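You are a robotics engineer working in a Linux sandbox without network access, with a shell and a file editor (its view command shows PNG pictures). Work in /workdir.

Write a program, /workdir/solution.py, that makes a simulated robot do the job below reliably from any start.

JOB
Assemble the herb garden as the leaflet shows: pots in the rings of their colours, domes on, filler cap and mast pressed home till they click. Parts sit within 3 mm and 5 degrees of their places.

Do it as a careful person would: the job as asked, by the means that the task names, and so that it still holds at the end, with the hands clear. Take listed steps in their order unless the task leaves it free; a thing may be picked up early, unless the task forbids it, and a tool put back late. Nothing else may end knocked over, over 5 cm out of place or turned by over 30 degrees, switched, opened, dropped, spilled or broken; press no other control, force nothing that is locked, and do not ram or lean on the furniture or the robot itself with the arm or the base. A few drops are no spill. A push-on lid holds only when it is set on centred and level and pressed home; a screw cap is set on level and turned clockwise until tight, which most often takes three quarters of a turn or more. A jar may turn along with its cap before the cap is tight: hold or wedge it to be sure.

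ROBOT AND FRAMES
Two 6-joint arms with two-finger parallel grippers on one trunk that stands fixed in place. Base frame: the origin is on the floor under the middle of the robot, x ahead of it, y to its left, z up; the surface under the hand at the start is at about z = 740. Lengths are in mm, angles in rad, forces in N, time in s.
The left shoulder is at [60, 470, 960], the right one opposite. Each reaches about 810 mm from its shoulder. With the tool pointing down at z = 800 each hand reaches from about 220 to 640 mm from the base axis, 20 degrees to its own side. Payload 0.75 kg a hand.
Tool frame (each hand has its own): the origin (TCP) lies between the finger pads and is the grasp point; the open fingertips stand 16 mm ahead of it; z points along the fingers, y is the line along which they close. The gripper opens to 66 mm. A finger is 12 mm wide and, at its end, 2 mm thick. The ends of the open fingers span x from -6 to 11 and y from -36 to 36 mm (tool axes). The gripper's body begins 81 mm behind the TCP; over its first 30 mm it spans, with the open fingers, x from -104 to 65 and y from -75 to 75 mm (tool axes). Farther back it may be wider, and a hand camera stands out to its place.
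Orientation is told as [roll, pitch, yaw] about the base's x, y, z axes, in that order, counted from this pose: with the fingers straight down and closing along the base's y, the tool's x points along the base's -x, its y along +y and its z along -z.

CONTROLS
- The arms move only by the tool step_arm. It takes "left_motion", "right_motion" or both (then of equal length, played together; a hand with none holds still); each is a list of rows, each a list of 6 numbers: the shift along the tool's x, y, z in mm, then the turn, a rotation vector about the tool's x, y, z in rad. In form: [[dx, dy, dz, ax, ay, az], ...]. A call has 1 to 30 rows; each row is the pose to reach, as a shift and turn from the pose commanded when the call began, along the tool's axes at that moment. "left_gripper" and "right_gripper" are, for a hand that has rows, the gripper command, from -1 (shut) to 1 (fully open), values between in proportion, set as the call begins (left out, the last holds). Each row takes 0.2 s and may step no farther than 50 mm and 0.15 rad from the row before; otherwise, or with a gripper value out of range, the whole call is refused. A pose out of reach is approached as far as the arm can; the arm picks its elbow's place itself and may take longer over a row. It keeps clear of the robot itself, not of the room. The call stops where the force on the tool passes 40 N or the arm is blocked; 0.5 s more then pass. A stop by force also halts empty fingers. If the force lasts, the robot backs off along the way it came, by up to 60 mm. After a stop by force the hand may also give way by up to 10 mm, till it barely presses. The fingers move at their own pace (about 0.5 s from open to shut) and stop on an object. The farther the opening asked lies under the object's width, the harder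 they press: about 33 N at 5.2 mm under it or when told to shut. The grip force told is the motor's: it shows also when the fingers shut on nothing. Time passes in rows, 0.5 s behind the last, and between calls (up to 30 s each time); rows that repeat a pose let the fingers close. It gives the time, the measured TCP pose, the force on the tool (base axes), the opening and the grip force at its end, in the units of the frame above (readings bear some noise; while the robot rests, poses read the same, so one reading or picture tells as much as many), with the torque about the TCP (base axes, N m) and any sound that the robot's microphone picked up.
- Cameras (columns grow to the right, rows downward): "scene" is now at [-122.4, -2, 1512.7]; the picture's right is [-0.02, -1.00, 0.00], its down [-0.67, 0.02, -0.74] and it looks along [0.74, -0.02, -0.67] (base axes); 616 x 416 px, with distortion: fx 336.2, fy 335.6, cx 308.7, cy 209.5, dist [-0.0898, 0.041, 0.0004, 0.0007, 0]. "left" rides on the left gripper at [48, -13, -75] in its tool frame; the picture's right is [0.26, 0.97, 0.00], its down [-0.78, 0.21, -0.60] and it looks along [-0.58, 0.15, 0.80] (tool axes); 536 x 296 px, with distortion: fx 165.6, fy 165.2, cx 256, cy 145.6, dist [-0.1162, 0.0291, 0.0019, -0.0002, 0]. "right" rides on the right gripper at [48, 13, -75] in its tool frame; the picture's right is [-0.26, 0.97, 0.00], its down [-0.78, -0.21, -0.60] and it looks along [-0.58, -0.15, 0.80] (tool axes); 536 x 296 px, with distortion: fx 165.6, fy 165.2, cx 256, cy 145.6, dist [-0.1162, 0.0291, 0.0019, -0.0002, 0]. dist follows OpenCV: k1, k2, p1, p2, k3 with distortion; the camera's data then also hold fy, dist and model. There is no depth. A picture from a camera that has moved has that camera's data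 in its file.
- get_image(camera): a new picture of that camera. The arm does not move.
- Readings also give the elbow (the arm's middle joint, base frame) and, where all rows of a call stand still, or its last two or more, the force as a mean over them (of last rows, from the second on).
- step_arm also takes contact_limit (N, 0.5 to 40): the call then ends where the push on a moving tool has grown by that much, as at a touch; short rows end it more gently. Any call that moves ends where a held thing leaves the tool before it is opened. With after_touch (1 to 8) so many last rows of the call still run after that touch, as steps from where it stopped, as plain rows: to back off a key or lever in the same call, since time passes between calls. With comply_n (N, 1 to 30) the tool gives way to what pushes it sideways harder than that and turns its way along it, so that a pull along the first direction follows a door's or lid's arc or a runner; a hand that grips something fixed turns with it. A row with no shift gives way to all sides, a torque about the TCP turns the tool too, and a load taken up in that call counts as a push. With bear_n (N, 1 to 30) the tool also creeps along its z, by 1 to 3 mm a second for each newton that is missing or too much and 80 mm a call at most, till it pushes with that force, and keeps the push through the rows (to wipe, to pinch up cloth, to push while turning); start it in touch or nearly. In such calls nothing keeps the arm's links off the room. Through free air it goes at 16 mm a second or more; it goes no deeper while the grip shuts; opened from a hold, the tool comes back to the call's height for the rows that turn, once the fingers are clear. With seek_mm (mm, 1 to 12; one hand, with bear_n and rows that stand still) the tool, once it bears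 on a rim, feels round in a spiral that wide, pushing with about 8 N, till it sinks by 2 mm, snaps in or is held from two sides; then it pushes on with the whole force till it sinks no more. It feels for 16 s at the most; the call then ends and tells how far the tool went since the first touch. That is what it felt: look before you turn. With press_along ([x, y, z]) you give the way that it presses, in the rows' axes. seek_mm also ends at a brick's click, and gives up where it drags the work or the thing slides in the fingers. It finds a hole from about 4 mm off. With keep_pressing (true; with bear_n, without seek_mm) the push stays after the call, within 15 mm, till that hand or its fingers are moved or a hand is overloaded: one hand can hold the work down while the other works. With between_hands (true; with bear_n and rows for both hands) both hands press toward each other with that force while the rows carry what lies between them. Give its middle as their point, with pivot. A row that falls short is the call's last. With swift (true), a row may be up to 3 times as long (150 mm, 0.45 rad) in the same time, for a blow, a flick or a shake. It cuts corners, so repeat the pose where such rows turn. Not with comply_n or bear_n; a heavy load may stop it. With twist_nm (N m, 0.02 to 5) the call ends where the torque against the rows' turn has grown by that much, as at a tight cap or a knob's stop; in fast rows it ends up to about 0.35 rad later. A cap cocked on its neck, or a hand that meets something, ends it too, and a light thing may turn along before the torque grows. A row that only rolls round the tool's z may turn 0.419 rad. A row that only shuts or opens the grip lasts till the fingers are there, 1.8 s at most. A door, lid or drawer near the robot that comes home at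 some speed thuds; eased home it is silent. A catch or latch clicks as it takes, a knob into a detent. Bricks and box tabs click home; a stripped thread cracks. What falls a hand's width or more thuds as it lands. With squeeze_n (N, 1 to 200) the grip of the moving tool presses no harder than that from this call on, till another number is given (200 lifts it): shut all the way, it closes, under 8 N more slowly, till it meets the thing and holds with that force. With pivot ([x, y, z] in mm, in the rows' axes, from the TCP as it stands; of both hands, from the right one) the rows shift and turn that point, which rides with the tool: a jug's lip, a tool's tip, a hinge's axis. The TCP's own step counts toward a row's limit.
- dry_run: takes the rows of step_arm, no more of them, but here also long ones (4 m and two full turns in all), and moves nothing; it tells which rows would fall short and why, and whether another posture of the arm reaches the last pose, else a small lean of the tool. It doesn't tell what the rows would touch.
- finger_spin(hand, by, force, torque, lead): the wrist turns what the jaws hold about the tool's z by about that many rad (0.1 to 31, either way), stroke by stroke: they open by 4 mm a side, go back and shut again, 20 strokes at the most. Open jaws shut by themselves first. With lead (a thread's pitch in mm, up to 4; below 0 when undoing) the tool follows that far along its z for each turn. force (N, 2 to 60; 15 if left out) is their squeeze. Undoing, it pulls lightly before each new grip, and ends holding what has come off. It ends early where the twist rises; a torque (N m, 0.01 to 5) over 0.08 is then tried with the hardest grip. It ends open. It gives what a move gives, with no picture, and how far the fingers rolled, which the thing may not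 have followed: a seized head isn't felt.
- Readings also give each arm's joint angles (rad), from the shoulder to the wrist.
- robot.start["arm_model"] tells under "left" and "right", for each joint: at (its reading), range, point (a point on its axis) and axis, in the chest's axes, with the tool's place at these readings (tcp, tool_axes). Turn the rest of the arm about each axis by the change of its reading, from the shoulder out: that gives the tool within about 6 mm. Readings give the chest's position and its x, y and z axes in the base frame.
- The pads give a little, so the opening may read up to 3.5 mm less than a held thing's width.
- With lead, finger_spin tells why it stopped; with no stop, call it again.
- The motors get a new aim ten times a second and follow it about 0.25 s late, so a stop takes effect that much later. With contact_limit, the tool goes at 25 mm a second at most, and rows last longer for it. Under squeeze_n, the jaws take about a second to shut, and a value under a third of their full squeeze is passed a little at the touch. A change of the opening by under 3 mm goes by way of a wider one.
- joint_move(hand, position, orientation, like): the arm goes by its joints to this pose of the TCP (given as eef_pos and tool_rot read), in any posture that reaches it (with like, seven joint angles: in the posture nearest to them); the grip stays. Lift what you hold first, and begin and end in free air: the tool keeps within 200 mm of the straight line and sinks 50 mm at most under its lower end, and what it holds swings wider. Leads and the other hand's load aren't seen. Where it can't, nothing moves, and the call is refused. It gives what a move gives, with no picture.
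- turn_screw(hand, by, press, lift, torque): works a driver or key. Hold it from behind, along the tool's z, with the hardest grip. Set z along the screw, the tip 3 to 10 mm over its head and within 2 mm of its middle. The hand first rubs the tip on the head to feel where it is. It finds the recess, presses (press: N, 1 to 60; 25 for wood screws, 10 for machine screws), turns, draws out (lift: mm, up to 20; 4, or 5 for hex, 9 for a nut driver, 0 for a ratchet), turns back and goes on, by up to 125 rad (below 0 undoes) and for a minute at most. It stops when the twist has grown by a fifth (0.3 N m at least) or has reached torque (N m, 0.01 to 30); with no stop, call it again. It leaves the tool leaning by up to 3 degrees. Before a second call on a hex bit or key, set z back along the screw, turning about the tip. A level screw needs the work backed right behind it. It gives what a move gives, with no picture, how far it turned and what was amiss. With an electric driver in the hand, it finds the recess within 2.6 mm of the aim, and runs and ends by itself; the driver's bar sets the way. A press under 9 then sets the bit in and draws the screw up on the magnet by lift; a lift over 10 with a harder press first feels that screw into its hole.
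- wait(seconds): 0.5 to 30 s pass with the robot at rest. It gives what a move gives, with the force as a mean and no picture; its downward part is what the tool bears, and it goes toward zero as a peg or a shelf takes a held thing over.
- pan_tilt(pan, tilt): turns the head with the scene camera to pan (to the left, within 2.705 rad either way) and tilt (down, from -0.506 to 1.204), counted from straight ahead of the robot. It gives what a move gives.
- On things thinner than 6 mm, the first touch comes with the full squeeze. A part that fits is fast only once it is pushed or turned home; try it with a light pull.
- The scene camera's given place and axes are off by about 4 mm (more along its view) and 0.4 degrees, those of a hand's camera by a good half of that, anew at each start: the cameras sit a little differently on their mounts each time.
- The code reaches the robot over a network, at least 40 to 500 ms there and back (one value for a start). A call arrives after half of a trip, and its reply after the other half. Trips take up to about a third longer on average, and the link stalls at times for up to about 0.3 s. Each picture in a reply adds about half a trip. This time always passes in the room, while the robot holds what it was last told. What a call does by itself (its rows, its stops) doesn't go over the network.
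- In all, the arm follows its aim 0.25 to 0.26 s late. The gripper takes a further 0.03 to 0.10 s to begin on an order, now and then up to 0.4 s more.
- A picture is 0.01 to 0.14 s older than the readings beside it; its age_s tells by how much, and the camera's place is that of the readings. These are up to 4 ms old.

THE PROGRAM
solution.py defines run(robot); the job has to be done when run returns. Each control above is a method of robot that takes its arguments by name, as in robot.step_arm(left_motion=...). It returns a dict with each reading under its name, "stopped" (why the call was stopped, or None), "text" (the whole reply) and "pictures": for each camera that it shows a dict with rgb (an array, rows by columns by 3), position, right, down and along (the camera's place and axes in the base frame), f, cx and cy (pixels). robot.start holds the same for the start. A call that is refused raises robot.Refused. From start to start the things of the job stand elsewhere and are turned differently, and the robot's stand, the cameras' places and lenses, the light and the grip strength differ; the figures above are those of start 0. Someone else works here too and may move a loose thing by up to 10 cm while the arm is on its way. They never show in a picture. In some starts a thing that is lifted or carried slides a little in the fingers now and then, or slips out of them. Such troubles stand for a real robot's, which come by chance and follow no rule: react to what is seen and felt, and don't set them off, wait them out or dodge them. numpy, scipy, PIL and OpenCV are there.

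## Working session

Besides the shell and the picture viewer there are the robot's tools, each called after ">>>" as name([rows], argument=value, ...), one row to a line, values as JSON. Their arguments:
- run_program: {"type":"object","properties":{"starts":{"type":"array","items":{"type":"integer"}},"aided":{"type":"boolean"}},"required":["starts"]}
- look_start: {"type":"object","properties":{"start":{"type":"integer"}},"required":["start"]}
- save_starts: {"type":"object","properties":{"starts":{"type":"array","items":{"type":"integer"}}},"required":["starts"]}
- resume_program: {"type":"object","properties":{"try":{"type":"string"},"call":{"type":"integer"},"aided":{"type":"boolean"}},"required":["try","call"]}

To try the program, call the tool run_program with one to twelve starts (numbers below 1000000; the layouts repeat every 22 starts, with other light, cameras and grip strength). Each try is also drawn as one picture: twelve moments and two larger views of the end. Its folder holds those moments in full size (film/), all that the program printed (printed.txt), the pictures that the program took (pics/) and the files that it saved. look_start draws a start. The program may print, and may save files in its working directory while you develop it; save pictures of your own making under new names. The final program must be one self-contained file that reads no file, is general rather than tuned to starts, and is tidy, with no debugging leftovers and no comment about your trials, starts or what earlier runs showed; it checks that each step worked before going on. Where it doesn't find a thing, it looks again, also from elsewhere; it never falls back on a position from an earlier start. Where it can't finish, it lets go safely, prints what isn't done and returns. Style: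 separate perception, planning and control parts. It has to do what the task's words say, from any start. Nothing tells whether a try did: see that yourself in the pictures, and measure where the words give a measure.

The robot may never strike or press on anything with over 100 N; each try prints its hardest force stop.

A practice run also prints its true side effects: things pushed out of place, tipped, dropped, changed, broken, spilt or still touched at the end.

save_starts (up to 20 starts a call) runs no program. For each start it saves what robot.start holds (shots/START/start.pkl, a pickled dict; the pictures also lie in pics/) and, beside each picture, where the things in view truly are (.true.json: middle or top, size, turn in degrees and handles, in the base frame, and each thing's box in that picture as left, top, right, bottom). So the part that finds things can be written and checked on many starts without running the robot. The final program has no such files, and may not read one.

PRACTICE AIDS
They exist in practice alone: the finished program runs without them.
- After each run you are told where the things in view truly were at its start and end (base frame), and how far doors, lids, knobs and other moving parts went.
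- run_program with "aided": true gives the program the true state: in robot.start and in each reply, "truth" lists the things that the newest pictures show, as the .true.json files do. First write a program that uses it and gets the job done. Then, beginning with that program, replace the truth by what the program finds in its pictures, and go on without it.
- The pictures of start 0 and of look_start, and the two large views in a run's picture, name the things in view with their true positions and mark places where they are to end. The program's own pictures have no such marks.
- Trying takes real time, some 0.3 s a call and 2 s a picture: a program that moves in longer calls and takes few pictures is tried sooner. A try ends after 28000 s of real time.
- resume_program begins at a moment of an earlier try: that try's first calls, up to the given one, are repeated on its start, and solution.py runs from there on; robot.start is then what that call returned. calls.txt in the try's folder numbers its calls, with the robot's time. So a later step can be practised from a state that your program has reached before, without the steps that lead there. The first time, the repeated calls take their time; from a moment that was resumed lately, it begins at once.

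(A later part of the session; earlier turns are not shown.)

```bash
cd /workdir; cat dev/devlib.py dev/base.py dev/lg.sh dev/summ.py dev/vf.py; ls runs | tail -14
```

```text
# ---- development aids ----
import pickle, time, traceback, sys
np.set_printoptions(precision=2, suppress=True, linewidth=200)
VIEWS, CALLS, TAG = [], [], ['']
say = print
LOG = []
def print(*a, **k): LOG.append(' '.join(' '.join(str(x) for x in a).split()))
class Logged:
    def __init__(s, r): s.r = r; s.start = r.start; s.Refused = r.Refused
    def __getattr__(s, name):
        def call(**k):
            o = getattr(s.r, name)(**k)
            CALLS.append(dict(name=name, args=k, tag=TAG[0], out={a: b for a, b in o.items() if a != 'pictures'}))
            if name == 'get_image' and k['camera'] == 'scene':
                VIEWS.append(dict(hand='scene', pic=o['pictures']['scene'], tag=TAG[0], truth=o.get('truth'), call=len(CALLS)))
            if name == 'get_image': s.last_image = o
            if name not in ('get_image',):
                ex = [l for l in o['text'].split('\n') if l.strip() and not l.startswith(('left_', 'right_', 'chest', 'head', 'time_s', 'truth', 'left joints', 'right joints'))]
                if ex or o.get('stopped'): print('   [%d %s]' % (CALL0[0] + len(CALLS), name), str(ex)[:200])
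            return o
        return call
_look = Arm.look
def look(self):
    v = _look(self); o = self.link.robot.last_image
    VIEWS.append(dict(hand=self.side, pic=o['pictures'][self.side], tool=v.tool, read_q=self.read_q.copy(), mount=self.camera.mount, opening=self.opening, tag=TAG[0], truth=o.get('truth'), call=len(CALLS)))
    return v
Arm.look = look
def dump(extra=None):
    open('log.txt', 'w').write('\n'.join(LOG) + '\n')
    pickle.dump(dict(views=VIEWS, calls=CALLS, extra=extra), open('log.pkl', 'wb'))
NAMES = {'herb trough': 'trough', 'pot deck': 'deck', 'grow lamp': 'lamp', 'lamp mast': 'mast', 'mast holder': 'holder', 'float gauge': 'float', 'filler cap': 'cap', 'basil pot': 'green pot', 'thyme pot': 'yellow pot', 'sage pot': 'purple pot', 'seedling dome': 'dome'}
def truth_poses(truth):
    out = {}; k = 0
    for t in truth:
        n = NAMES.get(t['name'])
        if n is None: continue
        if n == 'dome': n = list(RING_XY)[k] + ' dome'; k += 1
        T = upright(t['centre'][0], t['centre'][1], t['foot_top_z'][0], t['yaw'] * DEG)
        out[n] = T @ pose((0, {'trough': -18.5, 'lamp': 39.5}.get(n, 0), 0))
    return out
def deg(t): return np.r_[t[:3], t[3:] / DEG]

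def wrap_print(cls, name, fn):
    old = getattr(cls, name)
    def new(self, *a, **k):
        r = old(self, *a, **k); fn(self, r, *a, **k); return r
    setattr(cls, name, new)
FITS = []
wrap_print(Arm, 'note', lambda self, r, reply: setattr(self, 'reply', reply))
_locate = locate
def locate(views, shape, prior):
    f = _locate(views, shape, prior); n = [k for k, s in SHAPES.items() if s is shape]
    if n and VIEWS:
        VIEWS[-1].setdefault('fits', []).append((n[0], f.T, f.support, f.count, prior.T)); FITS.append('%s %.2f/%d' % (n[0], f.support, f.count))
    return f
def fits():
    s = ' | '.join(FITS); FITS.clear(); return s
def _m(self, r, **k):
    rel = self.offset(); arm = self.arm
    print('  v%d off' % (len(VIEWS) - 1), rel[:3, 3], 'rot', np.array([rel[0, 2], rel[1, 2], wrap(yaw_of(rel), 2 * np.pi / len(self.part.turns))]) / DEG, 'F', arm.reply[arm.side + '_contact_force'], fits(), true_offset(arm.link.robot.last_image.get('truth'), self.name))
def true_offset(truth, name):
    if not truth: return ''
    key = 'seedling dome' if 'dome' in name else [k for k, v in NAMES.items() if v == name][0]
    W = truth_poses(truth); ts = [t for t in truth if t['name'] == key]
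    if 'trough' not in W or not ts: return ''
    S = W['trough']; chainl = []; n = name
    while n != 'trough': chainl.append(n); n = PARTS[n].base
    for n in chainl[::-1]: S = S @ PARTS[n].seat
    if name == 'lamp': S = S @ pose((0, -39.5, 0))
    t = min(ts, key=lambda t: norm(t['centre'] - S[:3, 3]))
    return 'TRUE %s tilt %s' % (apply(inv(S), t['centre']) - Z * t['size'][2] / 2, t['tilt'])
wrap_print(Fitting, 'measure', _m)
wrap_print(Job, 'close_in', lambda self, r, arm, name, grip: print('  v%d close_in' % (len(VIEWS) - 1), name, deg(twist_between(r @ grip, arm.tool)), 'lean %.0f' % (np.arccos(-arm.tool[2, 2]) / DEG), fits()))
wrap_print(Body, 'check_hold', lambda self, r, arm: print('  v%d holds' % (len(VIEWS) - 1), arm.cargo, 'opening', arm.opening, 'tilt %.1f' % (tilt_of(arm.tool @ arm.held) / DEG), 'slip', apply(r, PINCH) - PINCH, '%.1f' % (norm(rotvec(r[:3, :3])) / DEG), fits()))
wrap_print(Body, 'calibrate', lambda self, r: print('cal', [a.offsets / DEG for a in self.arms.values()], fits()[-250:], errors(self)))
wrap_print(Job, 'seen_offset', lambda self, r, name, eye: print('  v%d seated' % (len(VIEWS) - 1), None if r is None else deg(twist_between(np.eye(4), r)), fits()))
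def errors(body):
    t = body.link.robot.last_image.get('truth')
    if not t: return ''
    W = truth_poses(t); out = []
    for n, T in body.layout.where.items():
        if n in W and n not in body.layout.fitted:
            R = min((W[m] for m in W if 'dome' in m), key=lambda R: norm(T - R)) if 'dome' in n else W[n]
            out.append('%s %.0f' % (n, norm((T - R)[:2, 3])))
    return ', '.join(out)
_search = search
def search(layout, view, screens, names):
    r = _search(layout, view, screens, names); fits(); print('  v%d search' % (len(VIEWS) - 1), names if len(names) < 10 else 'all', 'missing', r); return r
def _t(T): return '(%.0f %.0f %.0f) tilt %.0f' % (*T[:3, 3], tilt_of(T) / DEG)
def _truth(job, name):
    key = 'seedling dome' if 'dome' in name else [k for k, v in NAMES.items() if v == name][0]
    return [(t['centre'], t['tilt']) for t in job.link.robot.last_image.get('truth') or [] if t['name'] == key]
wrap_print(Body, 'inspect', lambda self, r, name: print('  inspected', name, SHAPES[name].middle(self.layout.where[name]), _t(self.layout.where[name]), 'TRUE', _truth(self, name)))
wrap_print(Job, 'put_down', lambda self, r, arm: print('  put down', [(n, _t(T)) for n, T in self.layout.where.items() if n in self.layout.handled and n not in self.layout.fitted], 'lean %.0f' % (np.arccos(-arm.tool[2, 2]) / DEG)))
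def report(job):
    t = job.link.robot.get_image(camera='scene').get('truth')
    return {n: true_offset(t, n) for n in job.layout.fitted} if t else {}
CALL0 = [0]
def save_state(job, key):
    d = dict(layout=job.layout.__dict__, arms={s: {k: v for k, v in a.__dict__.items() if k not in ('link', 'camera', 'reply')} for s, a in job.arms.items()},
             cams={s: {k: v for k, v in a.camera.__dict__.items() if k != 'masks'} for s, a in job.arms.items()}, call=CALL0[0] + len(CALLS),
             body={k: v for k, v in job.body.__dict__.items() if k not in ('link', 'arms', 'layout')})
    open('state_%s.pkl' % key.replace(' ', '_'), 'wb').write(pickle.dumps(d)); print('== %s: call %d, t=%.0f' % (key, d['call'], max([0] + [c['out'].get('time_s', 0) for c in CALLS[-6:]])))
def load_state(robot, path):
    d = pickle.load(open(path, 'rb')); job = Job.__new__(Job); body = job.body = Body.__new__(Body); body.head = Body.HEAD_POSES[0]; body.head_mount = np.eye(4); body.__dict__.update(d.get('body', {}))
    job.link = body.link = Link(robot); job.layout = body.layout = Layout(); job.layout.__dict__.update(d['layout']); job.arms = body.arms = {}; CALL0[0] = d['call']
    for s in d['arms']:
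        a = job.arms[s] = Arm.__new__(Arm); a.__dict__.update(d['arms'][s]); a.link = job.link; job.link.arms.append(a); a.camera = HandCamera.__new__(HandCamera); a.camera.__dict__.update(d['cams'][s]); a.camera.masks = {}; a.reply = {}
    return job
JOB = [None]; COUNT = {}
_attempt, _survey, _recover = Job.attempt, Body.survey, Job.recover
def attempt(self, title, step):
    JOB[0] = self; TAG[0] = title.split(' the')[0]; return _attempt(self, title, step)
def survey(self, *a, **k):
    n = COUNT[TAG[0]] = COUNT.get(TAG[0], -1) + 1; save_state(JOB[0], TAG[0] + str(n or '')); _survey(self, *a, **k); fits()
def recover(self, regrip):
    say(LOG[-1][:150]); print('SETBACK', fits()); _recover(self, regrip)
Job.attempt, Body.survey, Job.recover = attempt, survey, recover
def run(robot):
    robot = Logged(robot); t0 = time.time()
    try:
        if RESUME:
            job = load_state(robot, '/workdir/runs/%s/state_%s.pkl' % (RESUME[0], RESUME[1].replace(' ', '_'))); steps = job.steps()
            if 'HOOK' in globals(): HOOK(job)
            steps = steps[[RESUME[1].startswith(t.split(' the')[0]) for t, _ in steps].index(True):][:RESUME[2] if len(RESUME) > 2 else 99]
            say('done' if job.secure() and all(job.attempt(*s) and job.secure() for s in steps) else 'FAILED')
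        else:
            job = Job(robot); job.assemble(); say(LOG[-1])
        print(report(job))
    except Exception: print(traceback.format_exc()); say('CRASH', traceback.format_exc()[-200:])
    print('real %.0f s' % (time.time() - t0)); dump()
wrap_print(Fitting, 'insert', lambda self, r, aim: print('  INSERT', self.name, r))
import sys,glob,pickle,json
for f in sorted(glob.glob('/workdir/src/[a-y]_*.py')): exec(compile(open(f).read(),f,'exec'))
np.set_printoptions(precision=2,suppress=True,linewidth=200)
def draw(view,items,scale=3,crop=True,rot180=False,pad=15,size=None):
    im=cv2.resize(view.rgb.astype(np.uint8),None,fx=scale,fy=scale,interpolation=cv2.INTER_CUBIC)[:,:,::-1].copy()
    allp=[]
    for shape,T in items:
        o=Outline(view,shape,T)
        if not len(o): continue
        d,c=o.match(1.5)
        for p,dd,cc in zip(o.pixels,d,c):
            cv2.circle(im,tuple(np.rint((p+0.5)*scale-0.5).astype(int)),1,(0,255,0) if cc>0.15 and abs(dd)<0.9 else (0,0,255),-1)
        allp.append(o.pixels)
    if crop and allp:
        a=np.vstack(allp); lo=((a.min(0)-pad).clip(0)*scale).astype(int); hi=((a.max(0)+pad)*scale).astype(int)
        im=im[lo[1]:hi[1],lo[0]:hi[0]]
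    if rot180: im=im[::-1,::-1].copy()
    return im
def montage(ims,cols,out='/workdir/m.png',cell=(400,300),labels=None):
    w,h=cell; M=np.zeros((h*((len(ims)+cols-1)//cols),w*cols,3),np.uint8)
    for k,i in enumerate(ims):
        s=min(w/i.shape[1],h/i.shape[0]); i=cv2.resize(i,(max(1,int(i.shape[1]*s)),max(1,int(i.shape[0]*s))),interpolation=cv2.INTER_AREA if s<1 else cv2.INTER_LINEAR)
        if labels: cv2.putText(i,str(labels[k]),(2,12),0,0.45,(0,255,255),1)
        M[k//cols*h:k//cols*h+i.shape[0],k%cols*w:k%cols*w+i.shape[1]]=i
    cv2.imwrite(out,M)
R0=np.diag([-1.,1,-1])
def rotm(rpy): return Rotation.from_euler('xyz',rpy).as_matrix()@R0
_cams={}
def handcam(start,h):
    if (start,h) not in _cams:
        d=pickle.load(open(f'/workdir/shots/{start}/start.pkl','rb'))
        _cams[start,h]=HandCamera(d['pictures'][h],pose(d[h+'_eef_pos'],rotm(d[h+'_tool_rot'])),d[h+'_opening'])
    return _cams[start,h]
def load(run,start=''):
    p=glob.glob(f'/workdir/runs/{run:03d}_start{start}'+('' if start!='' else '*'))[0]; start=int(p.split('start')[1]); out=[]
    for e in pickle.load(open(p+'/log.pkl','rb')):
        c=handcam(start,e['hand']); v=c.view(e['pic'],c.read_tool(e['pic']),e['read'][e['hand']+'_opening']); v.e=e; v.start=start; out.append(v)
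    return out
def things(start):
    T={}
    for c in ['scene','left','right']:
        for t in json.load(open(f'/workdir/shots/{start}/pics/000_{c}.true.json'))['things']: T[(t['name'],tuple(t['centre']))]=t
    return list(T.values())
OFF={'herb trough':(0,-18.5),'grow lamp':(0,39.5)}
def tpose(t):
    T=upright(t['centre'][0],t['centre'][1],t['foot_top_z'][0],t['yaw']*DEG)
    return T@pose((*OFF.get(t['name'],(0,0)),0))
def true(start,name,i=0): return tpose([t for t in things(start) if t['name']==name][i])
NAMES = {'herb trough': 'trough', 'pot deck': 'deck', 'grow lamp': 'lamp', 'lamp mast': 'mast', 'mast holder': 'holder', 'float gauge': 'float', 'filler cap': 'cap', 'basil pot': 'green pot', 'thyme pot': 'yellow pot', 'sage pot': 'purple pot', 'seedling dome': 'dome'}
def tposes(truth):
    out={}; k=0
    for t in truth or []:
        n=NAMES.get(t['name'])
        if n is None: continue
        if n=='dome': n=list(RING_XY)[k]+' dome'; k+=1
        out[n]=tpose(t)
    return out
def deg(t): return np.r_[t[:3],t[3:]/DEG]
def views(run,start):
    L=pickle.load(open(f'/workdir/runs/{run:03d}_start{start}/log.pkl','rb')); out=[]; cams={}
    for e in L['views']:
        if e['hand']=='scene': v=View(e['pic'])
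        else:
            h=e['hand']
            if h not in cams:
                c=HandCamera.__new__(HandCamera); c.mount=e['mount']; w=View(e['pic'],pose(rotation=rot(X*np.pi))); c.size=w.rgb.shape[1::-1]
                px=np.stack(np.meshgrid(*(np.arange(0.5,n,2) for n in c.size)),-1); c.rays=apply(c.mount@w.camera,w.on_plane(px,-200)); c.masks={}; cams[h]=c
            v=cams[h].view(e['pic'],e['tool'],e['opening'])
        v.e=e; v.tag=e['tag']; v.hand=e['hand']; v.W=tposes(e['truth']); v.start=start; out.append(v)
    return out
def crop(v,p,r,scale=4):
    c=v.project(np.array(p,float)); k=max(8,int(r*v.focal[0]/norm(v.eye-p))); x,y=np.rint(c).astype(int)
    im=np.pad(v.rgb.astype(np.uint8),((400,400),(400,400),(0,0)))[np.clip(y,-200,500)+400-k:np.clip(y,-200,500)+400+k,np.clip(x,-200,700)+400-k:np.clip(x,-200,700)+400+k,::-1]
    im=cv2.resize(im,None,fx=scale,fy=scale,interpolation=cv2.INTER_CUBIC)
    return im if v.hand=='scene' else im[::-1,::-1].copy()
def state(run,start,step):
    d=pickle.load(open(f'/workdir/runs/{run:03d}_start{start}/state_{step.replace(" ","_")}.pkl','rb')); job=Job.__new__(Job); b=job.body=Body.__new__(Body); job.layout=b.layout=Layout(); job.layout.__dict__.update(d['layout']); job.arms=b.arms={}; b.__dict__.update(d.get('body',{}))
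    for s in d['arms']:
        a=job.arms[s]=Arm.__new__(Arm); a.__dict__.update(d['arms'][s])
    return job
def pic(run,start,name):
    p=f'/workdir/runs/{run:03d}_start{start}/pics/{name}'; d=json.load(open(p+'.json')); d['rgb']=cv2.imread(p+'.png')[:,:,::-1].copy(); return d
#!/bin/bash
# lg.sh run start [from-pattern] [lines]
f=/workdir/runs/$(printf %03d $1)_start$2/log.txt
if [ -n "$3" ]; then grep -A${4:-15} -- "$3" $f | cut -c1-210; else cut -c1-210 $f; fi
import glob,re,sys,numpy as np
for f in sorted(glob.glob('/workdir/runs/%03d_*/log.txt'%int(sys.argv[1]))):
    L=open(f).read().split('\n'); step=None; cnt={}
    for l in L:
        m=re.match('== (.*):',l)
        if m: step=m[1]
        if re.match(r'v\d+ off',l): cnt[step]=cnt.get(step,0)+1
    d=eval([l for l in L if l.startswith('{')][-1]) if any(l.startswith('{') for l in L) else {}
    w=[(np.linalg.norm(np.array(re.search(r'\[(.*)\]',v)[1].split(),float)),k,v[-1]) for k,v in d.items() if v]
    print(f.split('/')[3],' '.join('%s:%d'%(''.join(x[0] for x in k.split()) if ' ' in k else k,v) for k,v in cnt.items()),'| worst %.1f %s'%max(w)[:2] if w else '','tilt',max(x[2] for x in w) if w else '')
# vf.py run start idx... [crop-part] : draws the last fit of each thing in those views
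from base import *
run,start=int(sys.argv[1]),int(sys.argv[2]); V=views(run,start); ims=[];lab=[]
idx=[int(a) for a in sys.argv[3:] if a.lstrip('-').isdigit()]; opt=[a for a in sys.argv[3:] if not a.lstrip('-').isdigit()]
for i in idx:
    v=V[i]; last={}
    for n,T,s,c,p in v.e.get('fits',[]): last[n]=T
    items=[(SHAPES[n],T) for n,T in last.items() if not opt or opt[0]=='all' or n in opt[0].split(',')]
    ims.append(draw(v,items,scale=5,rot180=False,crop=bool(opt) and opt[0]!='all')); lab.append(f'{i} {v.hand}')
    if 'raw' in opt:
        o=[Outline(v,s,T).pixels for s,T in items]; a=np.vstack(o); lo=((a.min(0)-15).clip(0)*5).astype(int); hi=((a.max(0)+15)*5).astype(int)
        ims.append(cv2.resize((255*(v.rgb/255)**0.6).astype(np.uint8),None,fx=5,fy=5,interpolation=cv2.INTER_CUBIC)[lo[1]:hi[1],lo[0]:hi[0],::-1].copy()); lab.append('raw')
n=len(ims); cols=1 if n==1 else 2 if n<=6 else 3 if n<=9 else 4
montage(ims,cols,cell=(1600//cols,int(1600//cols*0.62)),labels=lab)
030_start320
030_start323
031_start319
031_start325
031_start326
031_start327
031_start328
031_start329
031_start330
031_start331
031_start332
031_start333
031_start334
031_start335
```

```bash
cd /workdir; cat src/b_shape.py src/d_view.py src/e_handcam.py
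```

```text
# ======================================================================
# Part models
# ======================================================================

# Weights on log(red, green, blue): the value drops when one leaves a face of that colour.
TINT = {
    "bright": (1.0, 1.0, 1.0),
    "dark": (-0.7, -0.7, -0.7),
    "rim": (3.0, -1.0, 1.0),
    "pale": (5.0, -4.0, 0.0),
    "green": (-2.0, 2.5, -1.2),
    "yellow": (1.0, 0.7, -1.7),
    "purple": (1.0, -2.4, 1.2),
    "blue": (-1.5, 0.0, 1.5),
    "orange": (2.0, -0.8, -1.2),
    "any": (0.0, 0.0, 0.0),
}


class Shape:
    """The edges that a camera can see on a part, and the solids that make it up.

    The part's origin is the middle of its foot, with z up.
    """

    def __init__(self, spacing):
        self.spacing = spacing
        self.edges = []
        self.creases = []
        self.flanks = []
        self.solids = []
        self.marks = []

    def _add(self, points, tangents, outward, tint, weight):
        points, tangents, outward, tint = np.broadcast_arrays(
            points, tangents, outward, np.array(TINT[tint]))
        return np.c_[points, tangents, outward, tint, np.full(len(points), weight)]

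    def _segment(self, a, b, outward, tint, weight):
        a, b = np.array(a, float), np.array(b, float)
        count = max(3, int(norm(b - a) / self.spacing))
        points = a + (b - a) * (np.arange(count)[:, None] + 0.5) / count
        return self._add(points, unit(b - a), outward, tint, weight)

    def line(self, a, b, outward, tint, weight=1.0):
        """The border of a face with that tint; outward points away from the face."""
        self.edges.append(self._segment(a, b, outward, tint, weight))

    def rectangle(self, xs, ys, z, tint, side=1, corner=1.0, weight=1.0):
        """A level rectangle with the tinted face inside (side 1) or outside (side -1)."""
        for x, y, sign in zip(xs, ys, (-side, side)):
            self.line((x, ys[0] + corner, z), (x, ys[1] - corner, z), sign * X, tint, weight)
            self.line((xs[0] + corner, y, z), (xs[1] - corner, y, z), sign * Y, tint, weight)

    def block(self, xs, ys, zs, tint, rounding=0.0, weight=1.0, ridged=False):
        """A solid box. Unless it is ridged, its faces look alike and only its outline shows."""
        limits = np.array([xs, ys, zs]) + np.array([rounding, -rounding])
        for along, i, j in itertools.product(range(3), (0, 1), (0, 1)):
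            first, second = (along + 1) % 3, (along + 2) % 3
            ends = limits.T.copy()
            ends[:, first], ends[:, second] = limits[first, i], limits[second, j]
            faces = np.eye(3)[[first, second]] * [[2 * i - 1], [2 * j - 1]]
            self.creases.append((self._segment(*ends, faces.sum(0), tint, weight), faces, rounding, ridged))
        self.solids.append(box(*limits + 0.7 * np.array([-rounding, rounding])))

    def circle(self, radius, z, tint, side=1, centre=(0, 0), weight=1.0):
        count = max(16, int(2 * np.pi * radius / self.spacing))
        turns = np.arange(count) * 2 * np.pi / count
        radial = np.c_[np.cos(turns), np.sin(turns), 0 * turns]
        self.edges.append(self._add(radial * radius + (*centre, z), np.cross(Z, radial),
                                    side * radial, tint, weight))

    def flank(self, low, high, tint, centre=(0, 0), weight=1.0):
        """The two outlines of a cone between two (radius, height) pairs."""
        self.flanks.append((low, high, tint, np.array([*centre, 0.0]), weight))

    def mark(self, colour, weight, *points):
        """Points at which a picture shows that colour; with a weight below zero, where it does not."""
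        self.marks.append((colour, weight, np.vstack(points).astype(float)))

    def seen_from(self, eye):
        """Rows of point, tangent, outward direction, tint and weight, and which are in sight."""
        rows = list(self.edges)
        for edge, faces, rounding, ridged in self.creases:
            facing = unit(faces @ (eye - edge[0, :3]))
            if facing.prod() < 0 or (ridged and facing.min() > 0.3):
                rows.append(np.c_[edge[:, :3] + rounding * unit(np.abs(facing[::-1]) @ faces), edge[:, 3:]])
        for (r0, z0), (r1, z1), tint, centre, weight in self.flanks:
            off = eye - centre
            radius_at_eye = r0 + (r1 - r0) * (off[2] - z0) / (z1 - z0)
            spread = np.arccos(np.clip(radius_at_eye / max(norm(off[:2]), 1e-6), -1, 1))
            for sign in (-1, 1):
                angle = np.arctan2(off[1], off[0]) + sign * spread
                radial = np.array([np.cos(angle), np.sin(angle), 0])
                rows.append(self._segment(centre + radial * r0 + Z * z0, centre + radial * r1 + Z * z1,
                                          radial, tint, weight * (0.05 < spread < np.pi - 0.05)))
        rows = np.vstack(rows)
        return rows, ~self.hides(rows[:, :3], eye, -0.4) & (rows[:, 12] > 0)

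    def hull_points(self):
        """Points on the solids, close enough together to test for contact."""
        points = [solid.points for solid in self.solids]
        for solid in self.solids:
            points += [np.linspace(a, b, int(norm(b - a) / 15) + 2)
                       for a, b in itertools.combinations(solid.points, 2)
                       if len(solid.points) == 8 and np.count_nonzero(a - b) == 1]
        return np.unique(np.vstack(points), axis=0)

    @cached_property
    def bounds(self):
        points = np.vstack([solid.points for solid in self.solids])
        return points.min(0), points.max(0)

    def lowest(self, T):
        return min(apply(T, solid.points)[:, 2].min() for solid in self.solids)

    def middle(self, T):
        return apply(T, np.mean(self.bounds, axis=0))

    def resting(self, tilt):
        """The pose in which the shape rests on the table at the origin, tipped about its x axis (degrees)."""
        T = pose(rotation=rot(X * tilt * DEG))
        return shifted(T, (0, -self.middle(T)[1], TABLE_Z - self.lowest(T)) if tilt else TABLE_Z * Z)

    def width_at(self, point, direction):
        """How thick the shape is along a line through the point."""
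        steps = np.arange(-40, 40, 0.5)
        line = point + np.outer(steps, direction)
        return 0.5 * np.any([solid.distance(line) < 0 for solid in self.solids], axis=0).sum()

    def hides(self, points, eye, grow):
        hidden = np.zeros(len(points), bool)
        for solid in self.solids:
            hidden |= solid.hides(points, eye, grow)
        return hidden


# ======================================================================
# Perception
# ======================================================================

GLARE = 0.35


class View:
    """One picture, the pose of its camera, and what stands in front of the things."""

    def __init__(self, picture, camera=None):
        self.rgb = np.asarray(picture["rgb"], np.float32)
        self.light = (self.rgb / 255) ** 2
        self.camera = self.camera_of(picture) if camera is None else camera
        self.focal = np.array([picture["f"], picture.get("fy", picture["f"])], float)
        self.centre = np.array([picture["cx"], picture["cy"]], float)
        self.dist = np.array(picture.get("dist", np.zeros(5)), float)
        self.blocked = np.zeros(self.rgb.shape[:2], bool)
        self.screens = []

    @staticmethod
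    def camera_of(picture):
        u, _, v = np.linalg.svd(np.column_stack([picture[k] for k in ("right", "down", "along")]))
        return pose(picture["position"], u @ v)

    @property
    def eye(self):
        return self.camera[:3, 3]

    def project(self, points):
        local = (points - self.eye) @ self.camera[:3, :3]
        flat = (local[..., :2] / np.maximum(local[..., 2:], 1e-3)).clip(-4, 4)
        x, y = flat[..., 0], flat[..., 1]
        k1, k2, p1, p2, k3 = self.dist
        r2 = x * x + y * y
        gain = 1 + r2 * (k1 + r2 * (k2 + r2 * k3))
        return self.centre + self.focal * np.stack([x * gain + 2 * p1 * x * y + p2 * (r2 + 2 * x * x),
                                                    y * gain + 2 * p2 * x * y + p1 * (r2 + 2 * y * y)], -1)

    def on_plane(self, pixels, z):
        """Where the rays through the pixels meet the level plane at height z."""
        flat = (np.asarray(pixels, float).reshape(-1, 1, 2) - self.centre) / self.focal
        flat = cv2.undistortPointsIter(flat, np.eye(3), self.dist, None, None, (1, 30, 0))[:, 0]
        rays = np.c_[flat, np.ones(len(flat))] @ self.camera[:3, :3].T
        return self.eye + rays * (z - self.eye[2]) / np.minimum(rays[:, 2:], -1e-3)

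    def sight_slack(self, point):
        """One picture tells well whether two things line up sideways, less well in height, and poorly in depth."""
        sight = point - self.eye
        return np.c_[np.r_[0.1 * sight, 0, 0, 0], np.r_[1.5 * unit(np.cross(np.cross(sight, Z), sight)), 0, 0, 0]]

    def is_open(self, pixels):
        column, row = np.moveaxis(np.rint(pixels).astype(int), -1, 0)
        height, width = self.blocked.shape
        inside = (column > 1) & (column < width - 2) & (row > 1) & (row < height - 2)
        return inside & ~self.blocked[row.clip(0, height - 1), column.clip(0, width - 1)]

    def sample(self, image, pixels):
        shape = pixels.shape[:-1]
        grid = pixels.astype(np.float32).reshape(len(pixels), -1, 2)
        values = cv2.remap(image, grid, None, cv2.INTER_LINEAR, borderMode=cv2.BORDER_REPLICATE)
        return values.reshape(*shape, *image.shape[2:])


class Outline:
    """The edge points of a posed shape that a view can show."""

    def __init__(self, view, shape, T):
        self.view, self.T = view, T
        rows, seen = shape.seen_from(apply(inv(T), view.eye))
        points = apply(T, rows[:, :3])
        seen &= view.is_open(view.project(points))
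        for screen, where in view.screens:
            back = inv(where)
            seen &= ~screen.hides(apply(back, points), apply(back, view.eye), 1.0)
        self.index = np.flatnonzero(seen)
        rows, self.points = rows[seen], points[seen]
        self.pixels = view.project(self.points)
        self.flow = np.stack([view.project(self.points + 0.05 * a) - self.pixels for a in (X, Y, Z)], -1) / 0.05
        tangent, outward = (np.einsum("nij,nj->ni", self.flow, rows[:, k:k + 3] @ T[:3, :3].T) for k in (3, 6))
        self.tint = rows[:, 9:12]
        self.weight = rows[:, 12] * (shape.spacing * np.linalg.norm(tangent, axis=1) / 2).clip(0.2, 1)
        normal = unit(tangent[:, ::-1] * (1, -1))
        self.normal = normal * np.where((normal * outward).sum(1) < 0, -1, 1)[:, None]

    def __len__(self):
        return len(self.points)

    def jacobian(self):
        """How far each point moves across its edge for a small twist of the pose."""
        push = np.einsum("ni,nij->nj", self.normal, self.flow)
        return np.c_[push, np.cross(self.points - self.T[:3, 3], push)]

    def responses(self, reach):
        """Offsets across the edge, and at each one the edge's likeness and slope."""
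        offsets = np.arange(-reach - 2, reach + 2.01, 0.5)
        line = self.pixels[:, None] + offsets[:, None] * self.normal[:, None]
        along = self.normal[:, None, ::-1] * (0.7, -0.7)
        light = sum(self.view.sample(self.view.light, line + k * along) for k in (-1, 0, 1)) / 3
        log = np.log(255 * np.sqrt(light) + 12) + 0.6 * light ** 6  # the camera flattens the highlights
        step = log[:, :-4] - log[:, 4:]
        drop = np.einsum("nsc,nc->ns", step, self.tint)
        drop = np.where(self.tint.any(1)[:, None], drop, 1.5 * np.linalg.norm(step, axis=2))
        likeness = (drop / (np.abs(drop) + 0.4)).clip(0) * self.view.is_open(line[:, 2:-2])
        slope = np.linalg.norm(light[:, 1:-3] - light[:, 3:-1], axis=2)
        level = np.sqrt(light[:, 2:-2].mean(2)) + 0.03
        return offsets[2:-2], likeness * slope / (slope + 0.05 * level), slope

    def match(self, reach):
        """The offset of the likeliest edge within reach of each point, and how clear it is."""
        offsets, likeness, slope = self.responses(reach)
        before, here, after = slope[:, :-2], slope[:, 1:-1], slope[:, 2:]
        clarity = likeness[:, 1:-1] * ((here >= before) & (here > after))
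        best = (clarity * np.exp(-0.5 * (offsets[1:-1] / reach) ** 2)).argmax(1)
        at = np.arange(len(best)), best
        bend = np.minimum(before[at] - 2 * here[at] + after[at], -1e-6)
        return offsets[1:-1][best] + (0.25 * (before[at] - after[at]) / bend).clip(-0.3, 0.3), clarity[at]

    def glare(self, offsets):
        """For edges at those offsets: 1 where the inner side is blown out, -1 where the outer side is, else 0."""
        sides = self.pixels[:, None] + (offsets[:, None] + (-1.5, 1.5))[..., None] * self.normal[:, None]
        inner, outer = self.view.sample(self.view.rgb, sides).mean(2).T
        return np.sign(inner - outer) * ((np.maximum(inner, outer) - 220) / 20).clip(0, 1)


class Fit:
    """A pose, its root covariance, and the share and number of edge points that bear it out."""

    def __init__(self, T, slack=np.zeros((6, 6)), support=0.0, count=0):
        self.T, self.slack, self.support, self.count = T, slack, support, count

    def loosened(self, play):
        return Fit(self.T, np.linalg.cholesky(self.slack @ self.slack.T + play @ play.T))

    def carrying(self, relative, play):
        """What to expect of a thing that sits on this one, with some play."""
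        T = self.T @ relative
        lever = np.eye(6)
        lever[:3, 3:] = np.cross(T[:3, 3] - self.T[:3, 3], np.eye(3))
        return Fit(T, lever @ self.slack).loosened(play)


def refine(views, shape, start, prior, reaches=(4, 3, 2, 1.5, 1.5)):
    """Fit the shape's edges from the start pose on, held loosely to the prior.

    Blown-out faces look larger than they are; by how many pixels is the seventh unknown.
    """
    T, fit = start, prior
    stiffness = block_diag(inv(prior.slack @ prior.slack.T), 1 / GLARE ** 2)
    for reach in reaches:
        outlines = [o for o in (Outline(view, shape, T) for view in views) if len(o)]
        if sum(map(len, outlines)) < 8:
            return Fit(prior.T, prior.slack)
        matches = [o.match(reach) for o in outlines]
        offset, clarity = np.hstack(matches)
        jacobian = np.vstack([np.c_[o.jacobian(), o.glare(m[0])] for o, m in zip(outlines, matches)])
        weight = np.hstack([o.weight for o in outlines])
        pull, step = stiffness @ np.r_[twist_between(T, prior.T), GLARE], np.r_[np.zeros(6), GLARE]
        for width in np.geomspace(reach * 0.6, max(0.4, reach * 0.25), 4):
            miss = offset - jacobian @ step
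            trust = weight * clarity * (clarity > 0.08) / (1 + (miss / width) ** 2) ** 2 / 0.6 ** 2
            normal = jacobian.T @ (jacobian * trust[:, None]) + stiffness
            step = np.linalg.solve(normal, jacobian.T @ (trust * offset) + pull)
        T = nudged(T, step[:6])
        good = (clarity > 0.15) & (np.abs(offset - jacobian @ step) < 0.9)
        slack = np.linalg.cholesky(inv(0.3 * normal + 0.7 * stiffness)[:6, :6])
        fit = Fit(T, slack, float(weight @ good / weight.sum()), int(good.sum()))
    return fit


def likely_starts(views, shape, prior, slack, count=4):
    """The few poses around the prior whose edges the pictures bear out best, by a random search."""
    draws = np.random.default_rng(0).normal(size=(3000, 6)) * np.linspace(0.2, 1.3, 3000)[:, None]
    tables = []
    for outline in (Outline(view, shape, prior) for view in views):
        if len(outline):
            gain = outline.jacobian() @ slack
            reach = int(np.clip(3 * np.linalg.norm(gain, axis=1).max(), 4, 40))
            table = cv2.GaussianBlur(outline.responses(reach)[1].astype(np.float32), (9, 1), 1.6)
            tables.append((gain, table * outline.weight[:, None]))
    if not tables:
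        return [prior]

    def merit(samples):
        total = -0.1 * (samples ** 2).sum(1)
        for gain, table in tables:
            cell = np.rint(2 * samples @ gain.T + table.shape[1] // 2).astype(int).clip(0, table.shape[1] - 1)
            total += table[np.arange(len(table)), cell].sum(1)
        return total

    leaders = draws[np.argsort(-merit(draws))[:12]]
    for scale in (0.5, 0.3, 0.15, 0.08):
        trials = leaders[:, None] + scale * draws[::30]
        leaders = trials[np.arange(12), merit(trials.reshape(-1, 6)).reshape(12, -1).argmax(1)]
    gain, chosen = np.vstack([gain for gain, _ in tables]), []
    for leader in leaders[np.argsort(-merit(leaders))]:
        if all(np.abs(gain @ (leader - other)).mean() > 1.2 for other in chosen):
            chosen.append(leader)
    return [nudged(prior, slack @ leader) for leader in chosen[:count]]


def locate(views, shape, prior):
    """The best fit of the shape near the prior."""
    def merit(fit):
        stray = np.linalg.solve(prior.slack, twist_between(prior.T, fit.T))
        return fit.support - 0.003 * stray @ stray

    starts = [prior.T] + likely_starts(views, shape, prior.T, prior.slack)
    return max((refine(views, shape, start, prior) for start in starts), key=merit)


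class HandCamera:
    """Knows where a hand's camera truly sits on the gripper and which pixels the fingers hide."""

    def __init__(self, picture, tool, opening):
        self.given = inv(tool) @ View.camera_of(picture)
        view = View(picture, self.given)
        fingers = locate([view], finger_outline(opening), Fit(np.eye(4), slack_of(2, 2.4, 0.2, 0.2)))
        self.mount = inv(fingers.T) @ self.given if fingers.support > 0.6 else self.given
        self.size = view.rgb.shape[1::-1]
        pixels = np.stack(np.meshgrid(*(np.arange(0.5, n, 2) for n in self.size)), -1)
        view.camera = pose(rotation=rot(X * np.pi))
        self.rays = apply(self.mount @ view.camera, view.on_plane(pixels, -200))
        self.masks = {}

    def finger_mask(self, opening):
        opening = round(opening)
        if opening not in self.masks:
            hidden = np.zeros(len(self.rays), bool)
            for mirror, piece in itertools.product(((1, 1, 1), (1, -1, 1)), FINGER):
                hidden |= piece.hides(self.rays * mirror - Y * opening / 2,
                                      self.mount[:3, 3] * mirror - Y * opening / 2, 0.3)
            small = hidden.reshape(-1, self.size[0] // 2).astype(np.uint8)
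            self.masks[opening] = cv2.dilate(cv2.resize(small, self.size, interpolation=cv2.INTER_NEAREST),
                                             np.ones((3, 3))) > 0
        return self.masks[opening]

    def read_tool(self, picture):
        """The pose that the arm's readings gave the tool when the picture was taken."""
        return View.camera_of(picture) @ inv(self.given)

    def view(self, picture, tool, opening):
        view = View(picture, tool @ self.mount)
        view.blocked = self.finger_mask(opening)
        view.tool = tool
        return view
```

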